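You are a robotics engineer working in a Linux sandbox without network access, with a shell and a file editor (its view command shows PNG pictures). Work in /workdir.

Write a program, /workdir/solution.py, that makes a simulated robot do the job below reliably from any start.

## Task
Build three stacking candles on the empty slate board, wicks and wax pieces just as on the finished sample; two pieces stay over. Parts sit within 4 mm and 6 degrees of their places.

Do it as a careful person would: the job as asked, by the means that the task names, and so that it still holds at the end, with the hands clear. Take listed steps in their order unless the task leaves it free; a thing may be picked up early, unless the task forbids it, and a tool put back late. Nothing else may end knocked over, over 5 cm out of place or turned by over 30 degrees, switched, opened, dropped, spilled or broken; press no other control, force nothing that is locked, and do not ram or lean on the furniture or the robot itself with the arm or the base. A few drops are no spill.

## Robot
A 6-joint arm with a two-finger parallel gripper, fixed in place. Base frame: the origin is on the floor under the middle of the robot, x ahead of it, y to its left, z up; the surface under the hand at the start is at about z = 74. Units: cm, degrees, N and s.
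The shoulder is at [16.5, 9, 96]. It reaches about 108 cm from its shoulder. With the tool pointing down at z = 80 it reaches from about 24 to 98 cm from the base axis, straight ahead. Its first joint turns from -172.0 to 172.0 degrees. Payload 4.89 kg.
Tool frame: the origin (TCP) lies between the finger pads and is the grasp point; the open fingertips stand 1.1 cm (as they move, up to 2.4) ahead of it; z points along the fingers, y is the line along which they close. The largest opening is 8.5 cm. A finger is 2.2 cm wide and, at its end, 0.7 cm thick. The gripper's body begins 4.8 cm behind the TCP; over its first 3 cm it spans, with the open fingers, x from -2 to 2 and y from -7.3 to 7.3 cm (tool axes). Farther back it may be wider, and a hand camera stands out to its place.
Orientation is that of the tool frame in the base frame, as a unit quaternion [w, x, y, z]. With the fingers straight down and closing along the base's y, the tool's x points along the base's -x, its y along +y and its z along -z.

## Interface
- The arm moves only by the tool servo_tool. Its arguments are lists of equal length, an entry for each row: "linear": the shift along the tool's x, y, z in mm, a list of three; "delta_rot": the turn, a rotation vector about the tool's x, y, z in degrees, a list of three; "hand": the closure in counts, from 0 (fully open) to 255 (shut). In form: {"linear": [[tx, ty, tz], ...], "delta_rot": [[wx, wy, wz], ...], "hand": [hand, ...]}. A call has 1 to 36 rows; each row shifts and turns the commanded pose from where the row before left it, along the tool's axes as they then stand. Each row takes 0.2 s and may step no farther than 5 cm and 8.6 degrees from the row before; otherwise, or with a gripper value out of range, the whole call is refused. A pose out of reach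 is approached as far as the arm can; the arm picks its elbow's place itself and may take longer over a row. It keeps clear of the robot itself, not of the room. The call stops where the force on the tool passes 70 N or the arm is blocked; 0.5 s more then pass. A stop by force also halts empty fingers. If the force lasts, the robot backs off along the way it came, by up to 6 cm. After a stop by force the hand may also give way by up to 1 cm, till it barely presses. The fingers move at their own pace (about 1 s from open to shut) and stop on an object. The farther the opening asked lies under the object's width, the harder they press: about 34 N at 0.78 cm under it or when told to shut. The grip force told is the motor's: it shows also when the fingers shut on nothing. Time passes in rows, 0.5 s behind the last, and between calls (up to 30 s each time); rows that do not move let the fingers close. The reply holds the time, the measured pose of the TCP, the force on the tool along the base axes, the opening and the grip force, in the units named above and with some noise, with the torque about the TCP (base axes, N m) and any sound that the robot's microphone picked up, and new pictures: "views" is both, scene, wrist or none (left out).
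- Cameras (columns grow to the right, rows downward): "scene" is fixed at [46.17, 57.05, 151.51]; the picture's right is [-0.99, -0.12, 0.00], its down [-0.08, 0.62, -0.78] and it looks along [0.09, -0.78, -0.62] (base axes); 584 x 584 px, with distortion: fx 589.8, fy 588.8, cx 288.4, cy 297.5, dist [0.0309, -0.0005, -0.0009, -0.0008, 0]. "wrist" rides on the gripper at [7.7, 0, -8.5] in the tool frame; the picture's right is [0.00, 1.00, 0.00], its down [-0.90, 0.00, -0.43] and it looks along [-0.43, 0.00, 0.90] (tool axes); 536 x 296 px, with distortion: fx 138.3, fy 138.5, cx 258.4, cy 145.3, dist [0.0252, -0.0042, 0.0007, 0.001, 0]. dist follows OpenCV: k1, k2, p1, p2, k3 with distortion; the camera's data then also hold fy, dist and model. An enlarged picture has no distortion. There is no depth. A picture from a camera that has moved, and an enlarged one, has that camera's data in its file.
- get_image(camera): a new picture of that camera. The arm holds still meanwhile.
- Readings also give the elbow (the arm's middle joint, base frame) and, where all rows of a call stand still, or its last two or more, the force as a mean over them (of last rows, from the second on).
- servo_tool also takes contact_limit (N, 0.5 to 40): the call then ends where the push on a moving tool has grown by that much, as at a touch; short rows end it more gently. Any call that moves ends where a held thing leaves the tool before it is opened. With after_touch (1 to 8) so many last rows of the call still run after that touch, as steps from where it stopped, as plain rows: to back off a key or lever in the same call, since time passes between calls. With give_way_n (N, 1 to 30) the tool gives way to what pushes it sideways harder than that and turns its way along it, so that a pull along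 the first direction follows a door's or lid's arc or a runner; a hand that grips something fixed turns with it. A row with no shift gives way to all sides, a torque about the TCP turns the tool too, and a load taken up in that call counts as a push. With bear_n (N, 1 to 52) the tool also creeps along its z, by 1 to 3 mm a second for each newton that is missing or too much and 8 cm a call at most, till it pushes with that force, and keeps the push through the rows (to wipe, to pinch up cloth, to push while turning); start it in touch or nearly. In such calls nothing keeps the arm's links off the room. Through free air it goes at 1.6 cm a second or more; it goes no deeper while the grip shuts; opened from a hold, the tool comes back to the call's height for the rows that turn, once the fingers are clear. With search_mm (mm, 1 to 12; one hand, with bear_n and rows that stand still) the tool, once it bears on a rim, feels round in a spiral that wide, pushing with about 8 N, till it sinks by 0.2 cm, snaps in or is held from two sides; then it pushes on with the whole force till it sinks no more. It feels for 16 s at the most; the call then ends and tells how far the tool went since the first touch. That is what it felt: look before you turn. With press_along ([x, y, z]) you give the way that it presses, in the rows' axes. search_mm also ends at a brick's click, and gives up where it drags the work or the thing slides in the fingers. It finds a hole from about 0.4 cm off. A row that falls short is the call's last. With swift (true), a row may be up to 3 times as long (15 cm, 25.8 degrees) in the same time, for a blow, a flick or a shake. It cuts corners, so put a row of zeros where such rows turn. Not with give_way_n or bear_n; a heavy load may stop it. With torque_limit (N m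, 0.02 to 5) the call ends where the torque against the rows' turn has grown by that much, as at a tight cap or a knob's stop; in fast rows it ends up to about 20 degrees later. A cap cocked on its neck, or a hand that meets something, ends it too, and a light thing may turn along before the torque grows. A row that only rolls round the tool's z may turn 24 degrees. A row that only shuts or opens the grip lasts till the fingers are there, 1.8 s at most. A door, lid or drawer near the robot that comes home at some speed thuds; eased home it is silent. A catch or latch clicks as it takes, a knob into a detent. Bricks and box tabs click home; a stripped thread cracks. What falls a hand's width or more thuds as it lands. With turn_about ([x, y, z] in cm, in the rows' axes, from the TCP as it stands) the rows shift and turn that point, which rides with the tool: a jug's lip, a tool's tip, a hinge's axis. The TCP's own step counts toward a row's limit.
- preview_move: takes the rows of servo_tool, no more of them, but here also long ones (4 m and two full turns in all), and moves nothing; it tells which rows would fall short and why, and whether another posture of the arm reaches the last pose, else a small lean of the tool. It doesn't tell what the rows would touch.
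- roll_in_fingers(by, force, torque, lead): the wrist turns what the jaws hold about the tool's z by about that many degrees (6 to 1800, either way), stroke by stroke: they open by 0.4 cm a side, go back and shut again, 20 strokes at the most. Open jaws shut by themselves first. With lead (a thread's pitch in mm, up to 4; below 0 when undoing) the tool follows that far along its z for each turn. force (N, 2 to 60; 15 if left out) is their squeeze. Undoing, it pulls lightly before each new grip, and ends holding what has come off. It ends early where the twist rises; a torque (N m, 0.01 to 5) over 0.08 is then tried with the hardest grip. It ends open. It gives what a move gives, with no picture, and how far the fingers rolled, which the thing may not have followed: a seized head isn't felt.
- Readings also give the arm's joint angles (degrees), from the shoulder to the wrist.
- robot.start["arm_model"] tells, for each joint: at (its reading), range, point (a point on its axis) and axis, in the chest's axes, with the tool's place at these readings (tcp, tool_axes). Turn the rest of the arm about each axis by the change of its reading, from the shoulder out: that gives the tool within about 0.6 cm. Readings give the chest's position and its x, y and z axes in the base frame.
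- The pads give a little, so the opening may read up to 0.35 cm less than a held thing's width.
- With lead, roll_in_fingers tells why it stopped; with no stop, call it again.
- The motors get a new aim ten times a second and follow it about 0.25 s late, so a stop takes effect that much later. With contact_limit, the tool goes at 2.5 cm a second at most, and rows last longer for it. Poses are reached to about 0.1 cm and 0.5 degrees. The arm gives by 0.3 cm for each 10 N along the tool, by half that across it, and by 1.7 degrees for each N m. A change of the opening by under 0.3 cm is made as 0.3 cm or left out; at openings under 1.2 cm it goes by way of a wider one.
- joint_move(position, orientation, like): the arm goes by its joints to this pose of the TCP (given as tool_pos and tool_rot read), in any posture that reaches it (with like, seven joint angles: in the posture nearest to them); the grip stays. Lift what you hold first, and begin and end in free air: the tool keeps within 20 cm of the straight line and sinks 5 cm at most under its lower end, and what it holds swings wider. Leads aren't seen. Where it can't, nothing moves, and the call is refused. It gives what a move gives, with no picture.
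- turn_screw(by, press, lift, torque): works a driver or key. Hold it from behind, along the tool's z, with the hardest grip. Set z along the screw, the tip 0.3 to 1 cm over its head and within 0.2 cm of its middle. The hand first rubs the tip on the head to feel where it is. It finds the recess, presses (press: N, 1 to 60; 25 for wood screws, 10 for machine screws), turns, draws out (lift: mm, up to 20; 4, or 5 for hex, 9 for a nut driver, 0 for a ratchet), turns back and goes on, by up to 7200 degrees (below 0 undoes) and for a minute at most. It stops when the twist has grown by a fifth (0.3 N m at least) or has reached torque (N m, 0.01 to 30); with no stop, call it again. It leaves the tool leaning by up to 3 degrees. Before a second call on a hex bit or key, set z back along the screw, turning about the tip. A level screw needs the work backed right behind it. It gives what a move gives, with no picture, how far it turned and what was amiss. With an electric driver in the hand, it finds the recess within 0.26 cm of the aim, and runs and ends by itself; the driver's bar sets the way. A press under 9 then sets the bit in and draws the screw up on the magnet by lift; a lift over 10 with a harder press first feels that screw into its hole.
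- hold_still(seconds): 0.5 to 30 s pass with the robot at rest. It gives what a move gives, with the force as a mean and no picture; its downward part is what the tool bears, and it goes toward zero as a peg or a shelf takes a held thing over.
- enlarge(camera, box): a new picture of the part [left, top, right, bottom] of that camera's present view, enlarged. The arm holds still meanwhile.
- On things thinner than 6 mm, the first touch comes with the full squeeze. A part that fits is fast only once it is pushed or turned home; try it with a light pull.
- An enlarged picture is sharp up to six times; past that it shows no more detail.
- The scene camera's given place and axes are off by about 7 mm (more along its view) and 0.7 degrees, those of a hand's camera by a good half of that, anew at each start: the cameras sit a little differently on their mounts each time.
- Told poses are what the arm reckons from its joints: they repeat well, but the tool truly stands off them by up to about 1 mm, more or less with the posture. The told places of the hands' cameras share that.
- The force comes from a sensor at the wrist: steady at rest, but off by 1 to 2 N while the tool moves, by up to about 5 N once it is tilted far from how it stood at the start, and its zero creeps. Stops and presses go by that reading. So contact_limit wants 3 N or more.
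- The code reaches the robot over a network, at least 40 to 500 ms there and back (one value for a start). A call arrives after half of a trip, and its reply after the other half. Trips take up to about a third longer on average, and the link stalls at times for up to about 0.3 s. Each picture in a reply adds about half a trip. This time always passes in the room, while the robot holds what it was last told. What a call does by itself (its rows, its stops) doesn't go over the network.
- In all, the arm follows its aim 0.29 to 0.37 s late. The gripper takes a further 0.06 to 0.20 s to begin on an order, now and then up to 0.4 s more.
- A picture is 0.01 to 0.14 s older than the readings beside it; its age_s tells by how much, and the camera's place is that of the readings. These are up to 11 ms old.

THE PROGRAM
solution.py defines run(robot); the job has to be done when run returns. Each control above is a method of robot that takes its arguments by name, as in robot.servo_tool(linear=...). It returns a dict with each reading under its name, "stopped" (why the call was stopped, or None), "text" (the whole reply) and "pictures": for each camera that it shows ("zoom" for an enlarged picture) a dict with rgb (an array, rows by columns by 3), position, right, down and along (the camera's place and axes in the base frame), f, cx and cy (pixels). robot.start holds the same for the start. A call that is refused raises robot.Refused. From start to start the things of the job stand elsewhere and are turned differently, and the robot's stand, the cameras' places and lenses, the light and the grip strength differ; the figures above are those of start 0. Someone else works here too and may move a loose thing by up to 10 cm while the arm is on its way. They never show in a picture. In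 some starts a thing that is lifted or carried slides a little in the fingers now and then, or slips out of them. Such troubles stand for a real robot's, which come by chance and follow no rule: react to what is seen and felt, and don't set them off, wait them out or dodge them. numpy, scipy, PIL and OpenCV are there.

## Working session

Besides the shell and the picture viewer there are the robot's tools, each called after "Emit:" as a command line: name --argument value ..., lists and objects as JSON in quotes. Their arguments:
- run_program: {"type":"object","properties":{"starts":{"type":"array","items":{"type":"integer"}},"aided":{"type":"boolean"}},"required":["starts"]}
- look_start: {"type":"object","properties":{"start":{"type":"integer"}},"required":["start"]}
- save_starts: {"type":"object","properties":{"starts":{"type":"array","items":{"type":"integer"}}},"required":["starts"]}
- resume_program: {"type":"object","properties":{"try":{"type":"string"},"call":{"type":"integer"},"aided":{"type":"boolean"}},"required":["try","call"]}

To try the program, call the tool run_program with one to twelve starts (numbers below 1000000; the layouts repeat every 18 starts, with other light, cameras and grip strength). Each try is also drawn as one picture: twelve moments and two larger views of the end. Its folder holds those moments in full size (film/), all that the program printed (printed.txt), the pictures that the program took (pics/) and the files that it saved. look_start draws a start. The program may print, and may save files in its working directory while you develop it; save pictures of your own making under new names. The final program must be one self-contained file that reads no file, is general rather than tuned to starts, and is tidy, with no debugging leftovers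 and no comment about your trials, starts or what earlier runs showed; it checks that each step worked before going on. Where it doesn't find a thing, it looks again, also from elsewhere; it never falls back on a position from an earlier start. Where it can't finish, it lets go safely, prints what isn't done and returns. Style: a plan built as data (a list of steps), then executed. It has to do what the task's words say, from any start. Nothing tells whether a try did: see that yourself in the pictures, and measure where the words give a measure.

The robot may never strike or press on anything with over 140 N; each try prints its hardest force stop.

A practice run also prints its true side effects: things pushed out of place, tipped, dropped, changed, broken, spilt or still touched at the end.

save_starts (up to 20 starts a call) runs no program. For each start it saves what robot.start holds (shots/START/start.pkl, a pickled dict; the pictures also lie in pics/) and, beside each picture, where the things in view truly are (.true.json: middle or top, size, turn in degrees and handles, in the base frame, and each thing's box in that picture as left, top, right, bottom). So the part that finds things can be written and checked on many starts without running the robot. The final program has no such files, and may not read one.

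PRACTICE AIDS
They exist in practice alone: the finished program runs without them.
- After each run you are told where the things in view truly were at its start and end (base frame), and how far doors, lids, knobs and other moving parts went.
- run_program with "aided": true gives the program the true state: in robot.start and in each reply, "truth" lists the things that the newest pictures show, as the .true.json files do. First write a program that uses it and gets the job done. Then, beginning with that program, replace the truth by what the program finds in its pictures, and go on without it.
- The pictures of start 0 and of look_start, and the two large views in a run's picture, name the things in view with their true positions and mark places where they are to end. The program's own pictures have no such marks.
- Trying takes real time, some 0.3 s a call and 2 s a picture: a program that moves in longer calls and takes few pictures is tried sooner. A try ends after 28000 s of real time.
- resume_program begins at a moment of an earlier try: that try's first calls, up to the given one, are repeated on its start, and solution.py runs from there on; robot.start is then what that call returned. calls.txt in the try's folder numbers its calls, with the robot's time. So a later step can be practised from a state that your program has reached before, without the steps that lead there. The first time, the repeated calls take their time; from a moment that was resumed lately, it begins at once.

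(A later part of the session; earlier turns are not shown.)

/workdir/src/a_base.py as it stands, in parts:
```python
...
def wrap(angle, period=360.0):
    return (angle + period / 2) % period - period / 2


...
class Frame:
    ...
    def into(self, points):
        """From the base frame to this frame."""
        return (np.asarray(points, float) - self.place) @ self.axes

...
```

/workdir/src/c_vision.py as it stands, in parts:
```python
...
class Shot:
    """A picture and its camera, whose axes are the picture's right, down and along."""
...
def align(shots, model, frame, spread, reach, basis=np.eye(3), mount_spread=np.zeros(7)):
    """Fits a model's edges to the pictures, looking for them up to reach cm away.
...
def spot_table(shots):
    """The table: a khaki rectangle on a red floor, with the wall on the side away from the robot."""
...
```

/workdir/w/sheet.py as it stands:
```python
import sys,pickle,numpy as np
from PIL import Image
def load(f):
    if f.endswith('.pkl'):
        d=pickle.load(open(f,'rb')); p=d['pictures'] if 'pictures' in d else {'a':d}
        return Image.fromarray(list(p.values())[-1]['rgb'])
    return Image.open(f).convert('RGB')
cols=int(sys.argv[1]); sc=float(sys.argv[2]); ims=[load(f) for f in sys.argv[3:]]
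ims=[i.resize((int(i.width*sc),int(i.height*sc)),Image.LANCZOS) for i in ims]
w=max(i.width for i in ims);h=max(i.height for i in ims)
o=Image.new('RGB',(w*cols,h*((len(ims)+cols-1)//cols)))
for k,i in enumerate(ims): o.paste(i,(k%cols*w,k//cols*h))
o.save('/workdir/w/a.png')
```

View /workdir/w/a.png

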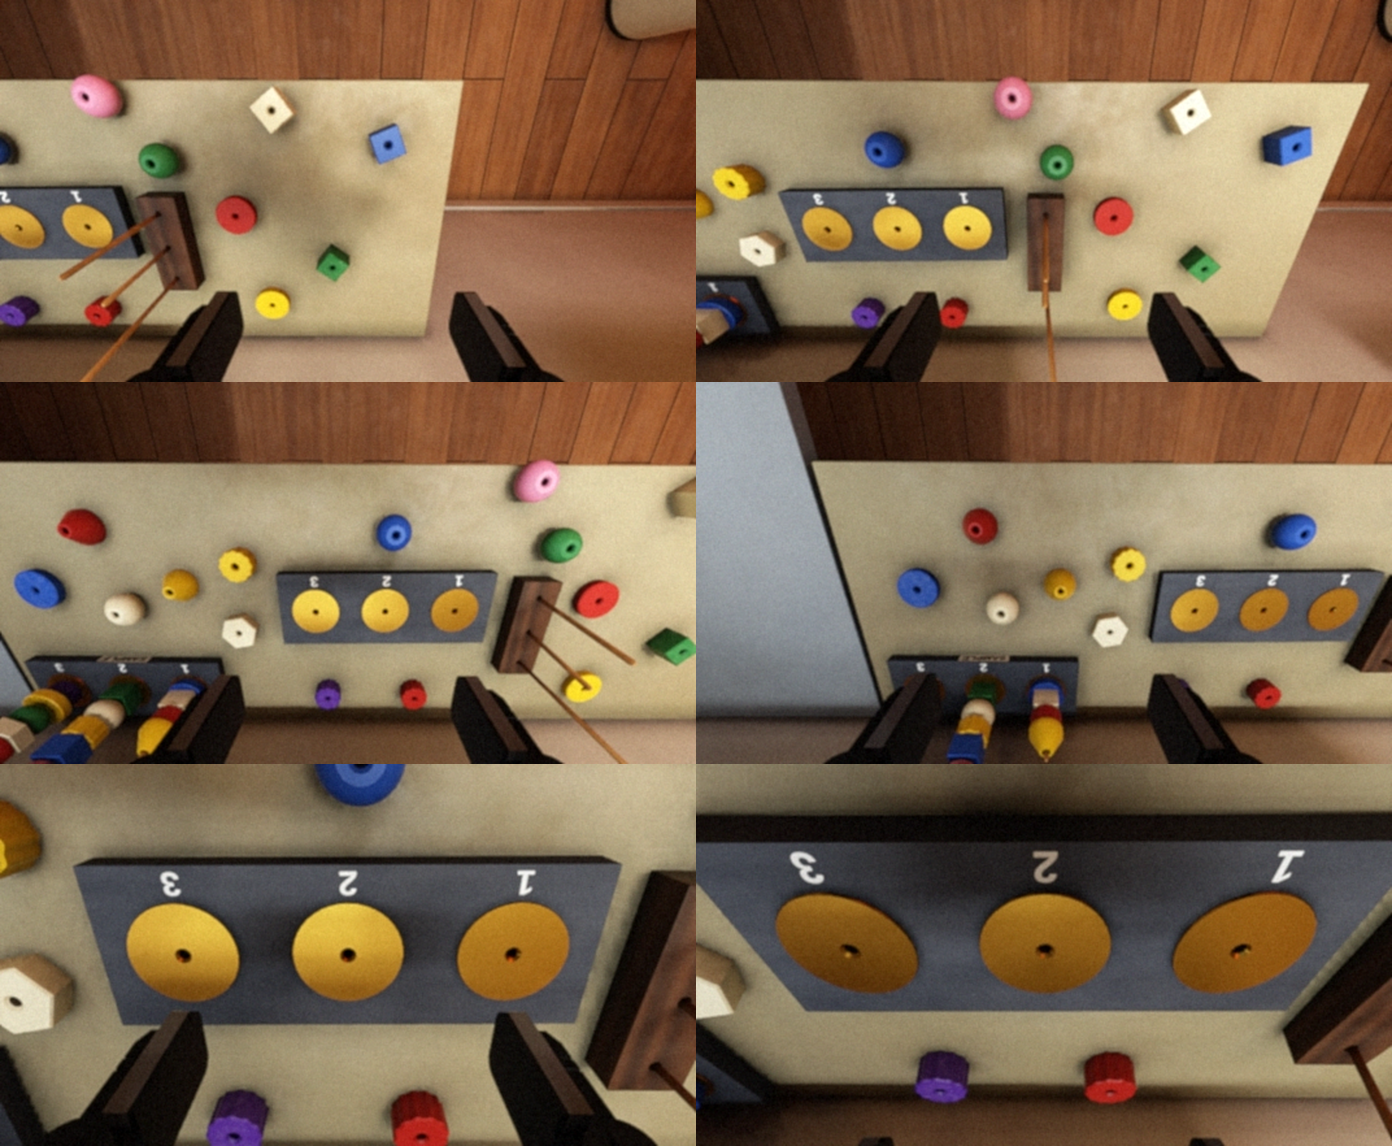

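```bash
cd /workdir; cat > w/load.py <<'E'
import glob,pickle,json,sys,time
import numpy as np
np.set_printoptions(precision=2,suppress=True,linewidth=200)
for _f in sorted(glob.glob('/workdir/src/[a-y]_*.py')):
    exec(compile(open(_f).read(),_f,'exec'),globals())
def truth(s):
    return {t['name']:t for t in json.load(open(f'/workdir/shots/{s}/pics/000_scene.true.json'))['things']}
def start(s): return pickle.load(open(f'/workdir/shots/{s}/start.pkl','rb'))
E
cat > w/t.py <<'E'
exec(open('/workdir/w/load.py').read())
for s in range(18):
    st=start(s); T=truth(s)
    shots=[Shot.of(st['pictures'][k]) for k in ('scene','wrist')]
    sc,tb=spot_table(shots)
    tb,_=align(shots,TABLE_EDGES,tb,(2,2,0,0,0,2),3)
    b=T['slate candle board']; lb=tb.into(b['centre']); w=tb.into(T['long wooden wick']['centre']) if 'long wooden wick' in T else np.zeros(3)
    m=tb.into(T['medium wooden wick']['centre']) if 'medium wooden wick' in T else np.zeros(3)
    print(s,tb.place[:2],round(tb.yaw,1),'board',lb[:2],'wall',round(19.9-lb[1],1),'yaw',round(wrap(b['yaw']-tb.yaw)),'long',w[:2],'med',m[:2],'hand',tb.into(st['tool_pos']),st['tool_rot'])
print(json.dumps(st['arm_model']))
print(start(3)['arm_model']['joints'][0] if 'joints' in st['arm_model'] else '')
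print(st.keys())
E
python w/t.py
```

```text
0 [ 50.27 -36.79] -134.7 board [ 0.55 -0.26] wall 20.2 yaw 0 long [-18.59   3.44] med [-18.15  -6.25] hand [-3.9  -2.05 34.28] [0.0, -0.001, 1.0, 0.0]
1 [ 58.61 -54.83] -135.2 board [-1.36  1.03] wall 18.9 yaw 0 long [-21.67   6.4 ] med [-22.06  -3.22] hand [  1.52 -22.    28.58] [0.0, -0.001, 1.0, -0.001]
2 [ 48.84 -44.07] -135.0 board [-1.72  1.33] wall 18.6 yaw -1 long [-21.1    5.99] med [-21.73  -3.7 ] hand [-24.1  -30.47  25.6 ] [0.0, -0.001, 1.0, -0.001]
3 [ 52.51 -40.76] -134.0 board [0.4  0.66] wall 19.2 yaw 0 long [-21.55   3.36] med [-19.87  -6.14] hand [-29.31 -28.94  27.18] [0.0, 0.0, 1.0, 0.0]
4 [ 62.02 -37.6 ] -135.4 board [-2.89  0.03] wall 19.9 yaw 2 long [-22.29   4.84] med [-23.08  -4.78] hand [ 34.68 -23.8   30.11] [0.0, 0.0, 1.0, -0.001]
5 [ 52.48 -53.83] -134.5 board [2.79 7.82] wall 12.1 yaw 180 long [-19.94   5.26] med [-18.25  -4.16] hand [-11.24 -28.1   34.02] [0.0, -0.001, 1.0, 0.0]
6 [ 52.14 -39.16] -134.7 board [0.14 2.76] wall 17.1 yaw 0 long [-19.26  -1.37] med [-19.03 -11.13] hand [-18.08 -22.9   27.73] [0.0, 0.0, 1.0, 0.0]
7 [ 48.5 -35.1] -136.1 board [0.45 2.2 ] wall 17.7 yaw 1 long [-20.66  11.13] med [-19.62   1.54] hand [ 36.59 -12.47  28.73] [0.0, 0.0, 1.0, 0.0]
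8 [ 57.05 -56.36] -135.3 board [-3.63  3.09] wall 16.8 yaw 3 long [-25.11   0.16] med [-24.08  -9.45] hand [  6.44 -30.98  25.42] [0.0, -0.001, 1.0, 0.0]
9 [ 51.8  -48.04] -135.0 board [-1.87  5.2 ] wall 14.7 yaw 174 long [-23.29   3.59] med [-22.17  -6.03] hand [ 30.46 -16.05  30.41] [0.0, 0.0, 1.0, 0.0]
10 [ 62.76 -52.16] -135.1 board [-0.98 -3.2 ] wall 23.1 yaw 1 long [-21.43   4.48] med [-21.13  -5.14] hand [ 23.25 -35.07  36.15] [0.0, -0.001, 1.0, -0.001]
11 [ 56.19 -49.56] -135.1 board [2.49 9.86] wall 10.0 yaw -174 long [-18.58   3.62] med [-17.15  -5.99] hand [-32.27 -31.68  32.18] [0.0, 0.0, 1.0, 0.0]
12 [ 60.62 -32.12] -134.9 board [ 2.61 -0.24] wall 20.1 yaw 1 long [-20.21   5.54] med [-18.82  -4.08] hand [  9.37 -10.71  25.07] [-0.001, -0.001, 1.0, -0.001]
13 [ 63.28 -46.67] -134.4 board [-1.01 -3.07] wall 23.0 yaw -1 long [-23.29   3.96] med [-24.02  -5.72] hand [ 34.15 -32.34  34.42] [0.001, 0.0, 1.0, -0.002]
14 [ 59.27 -54.33] -135.1 board [ 1.23 -0.14] wall 20.0 yaw -3 long [-19.94   9.35] med [-21.96  -0.06] hand [  4.52 -31.34  30.23] [-0.001, -0.001, 1.0, -0.002]
15 [ 61.92 -43.59] -134.9 board [-0.18  2.61] wall 17.3 yaw -1 long [-20.54   8.17] med [-21.33  -1.52] hand [ -2.81 -22.85  35.48] [0.0, -0.001, 1.0, 0.0]
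16 [ 61.6  -43.53] -135.4 board [-1.38 11.14] wall 8.8 yaw 173 long [-23.35   9.2 ] med [-22.36  -0.33] hand [ 35.03 -26.75  35.77] [0.0, -0.001, 1.0, -0.001]
17 [ 64.62 -40.59] -135.2 board [-3.1   2.11] wall 17.8 yaw -1 long [-23.9    4.59] med [-23.23  -5.1 ] hand [ 22.77 -21.37  30.58] [0.0, 0.0, 1.0, 0.0]
{"at": [-72.18, -0.12, 0.0, 104.48, 104.37, 90.0, -72.2], "range": [[-170.0, 170.0], [-95.0, 112.0], [0.0, 0.0], [2.0, 164.0], [-66.0, 273.0], [-170.0, 170.0], [-175.0, 175.0]], "point": [[6.0, 0.0, 0.0], [19.14, 4.22, 0.0], [19.14, 4.22, 0.0], [6.64, 0.3, 42.5], [18.26, -35.85, 32.78], [30.35, -31.97, 32.78], [33.41, -41.49, 22.78]], "axis": [[0.0, 0.0, 1.0], [0.952, 0.306, 0.0], [0.0, 0.0, 0.0], [0.952, 0.306, 0.0], [-0.952, -0.306, 0.0], [-0.306, 0.952, -0.0002], [0.0, -0.0002, -1.0]], "slides": [false, false, false, false, false, false, false], "tcp": [33.41, -41.49, 8.57], "tool_axes": [[-1.0, -0.0004, 0.0], [-0.0004, 1.0, -0.0002], [0.0, -0.0002, -1.0]]}

dict_keys(['stopped', 'text', 'clock', 'tool_pos', 'tool_rot', 'ft_force', 'ft_torque', 'width', 'grasp_force', 'joint angles', 'elbow', 'chest position', 'chest axes', 'pictures', 'arm_model'])
```

```bash
cd /workdir; python w/sheet.py 2 1.25 shots/5/pics/000_scene.png shots/9/pics/000_scene.png shots/11/pics/000_scene.png shots/16/pics/000_scene.png
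```

```text
(no output)
```

View /workdir/w/a.png

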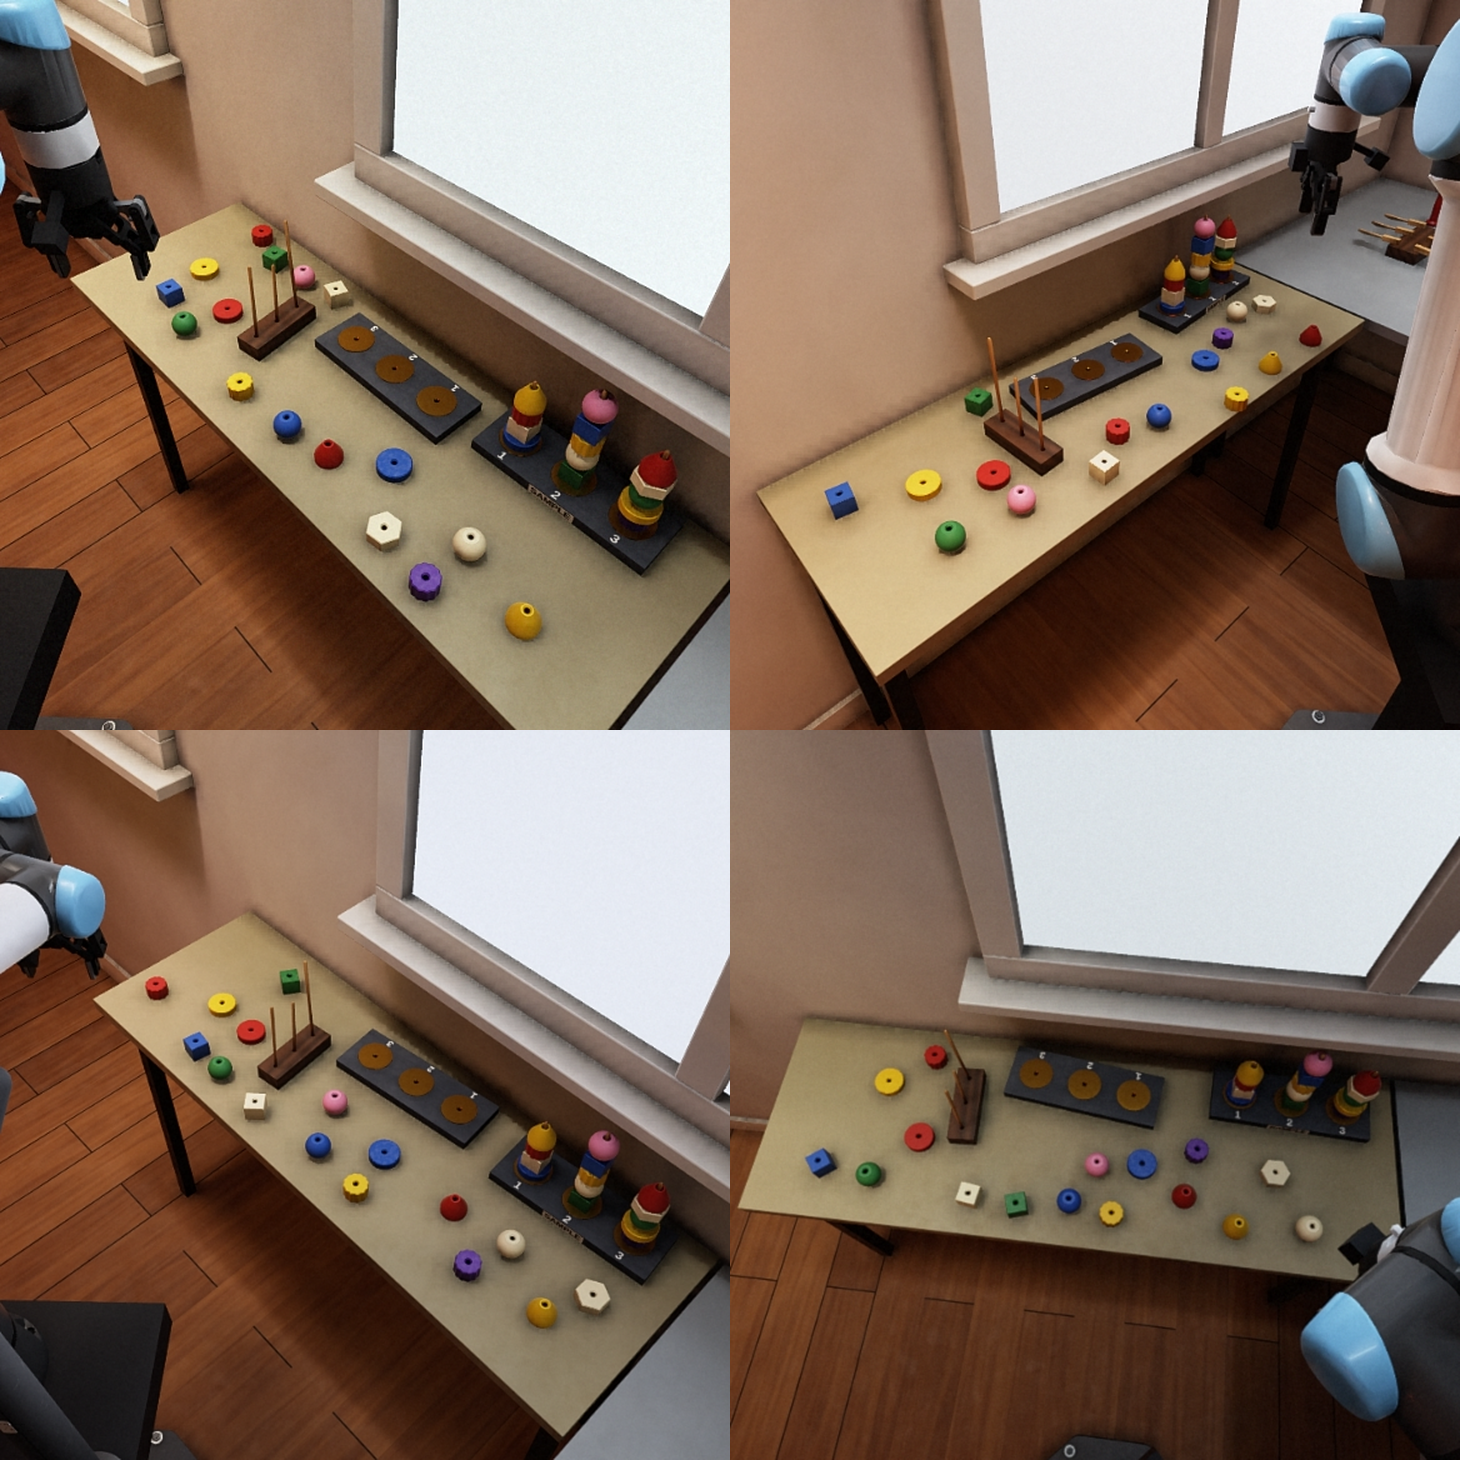

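```bash
cd /workdir; cat > w/t.py <<'E'
exec(open('/workdir/w/load.py').read())
import os
for s in sorted(map(int,os.listdir('shots')))[::4]:
    st=start(s); print(s,st['chest position'],st['arm_model']['point'][0],st['joint angles'],st['width'],{k:(v if k!='rgb' else v.shape) for k,v in st['pictures']['wrist'].items() if k in('f','cx','cy','rgb')})
print(st['pictures']['wrist'].keys())
E
python w/t.py; cat runs/006_start10/calls.txt | head -20; python w/sheet.py 3 1 runs/006_start10/{w_pre,w_at,w_lift,w_over,w_in,w_free,tip0,tip1,crea_pre,crea_at,crea_lift,crea_over,crea_on,crea_seat,crea_done}.pkl
```

```text
0 [-0.01, 0.01, 95.99] [6.0, 0.0, 0.0] [-49.4, 7.6, 0.0, 90.7, 98.3, 90.0, -49.4] 8.51 {'f': 138.3, 'cx': 258.4, 'cy': 145.3, 'rgb': (296, 536, 3)}
4 [0.0, -0.02, 96.0] [6.0, 0.0, 0.0] [-88.5, -3.4, 0.0, 108.3, 105.0, 90.0, -88.5] 8.51 {'f': 138.3, 'cx': 258.4, 'cy': 145.3, 'rgb': (296, 536, 3)}
8 [0.0, -0.02, 96.0] [6.0, 0.0, 0.0] [-74.5, -3.0, 0.0, 115.2, 112.2, 90.0, -74.6] 8.52 {'f': 138.3, 'cx': 258.4, 'cy': 145.3, 'rgb': (296, 536, 3)}
12 [0.01, 0.01, 96.01] [6.0, 0.0, 0.0] [-52.8, 4.2, 0.0, 108.5, 112.6, 90.1, -52.9] 8.53 {'f': 138.3, 'cx': 258.4, 'cy': 145.3, 'rgb': (296, 536, 3)}
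16 [-0.02, -0.02, 96.0] [6.0, 0.0, 0.0] [-91.8, -0.4, 0.0, 97.1, 96.7, 90.0, -91.8] 8.51 {'f': 138.3, 'cx': 258.4, 'cy': 145.3, 'rgb': (296, 536, 3)}
320 [-0.0, 0.0, 96.0] [6.0, 0.0, 0.0] [-83.0, 12.7, 0.0, 91.0, 103.7, 90.0, -83.0] 8.52 {'f': 138.3, 'cx': 258.4, 'cy': 145.3, 'rgb': (296, 536, 3)}
724 [-0.01, 0.0, 95.99] [6.0, 0.0, 0.0] [-90.3, 9.3, 0.0, 86.1, 95.4, 90.0, -90.3] 8.51 {'f': 138.3, 'cx': 258.4, 'cy': 145.3, 'rgb': (296, 536, 3)}
1128 [0.01, -0.01, 95.98] [6.0, 0.0, 0.0] [-43.3, -15.1, 0.0, 124.9, 109.9, 90.0, -43.3] 8.51 {'f': 138.3, 'cx': 258.4, 'cy': 145.3, 'rgb': (296, 536, 3)}
1532 [0.0, 0.01, 95.99] [6.0, 0.0, 0.0] [-61.3, -10.4, 0.0, 117.6, 107.1, 90.0, -61.3] 8.5 {'f': 138.3, 'cx': 258.4, 'cy': 145.3, 'rgb': (296, 536, 3)}
1936 [-0.01, -0.01, 96.0] [6.0, 0.0, 0.0] [-36.0, -18.3, 0.0, 117.7, 99.4, 90.0, -36.0] 8.52 {'f': 138.3, 'cx': 258.4, 'cy': 145.3, 'rgb': (296, 536, 3)}
dict_keys(['position', 'right', 'down', 'along', 'f', 'cx', 'cy', 'fy', 'dist', 'model', 'age_s', 'rgb'])
1 2.5 s servo_tool
2 5.8 s servo_tool
3 8.0 s servo_tool
4 8.2 s enlarge
5 10.5 s servo_tool
6 10.7 s enlarge
7 13.2 s servo_tool
8 13.4 s enlarge
9 15.9 s servo_tool
10 16.1 s enlarge
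11 20.4 s servo_tool
12 20.6 s enlarge
13 23.1 s servo_tool
14 23.3 s enlarge
15 26.6 s servo_tool
16 26.8 s enlarge
17 29.7 s servo_tool
18 31.7 s servo_tool
19 31.9 s enlarge
20 33.9 s servo_tool
```

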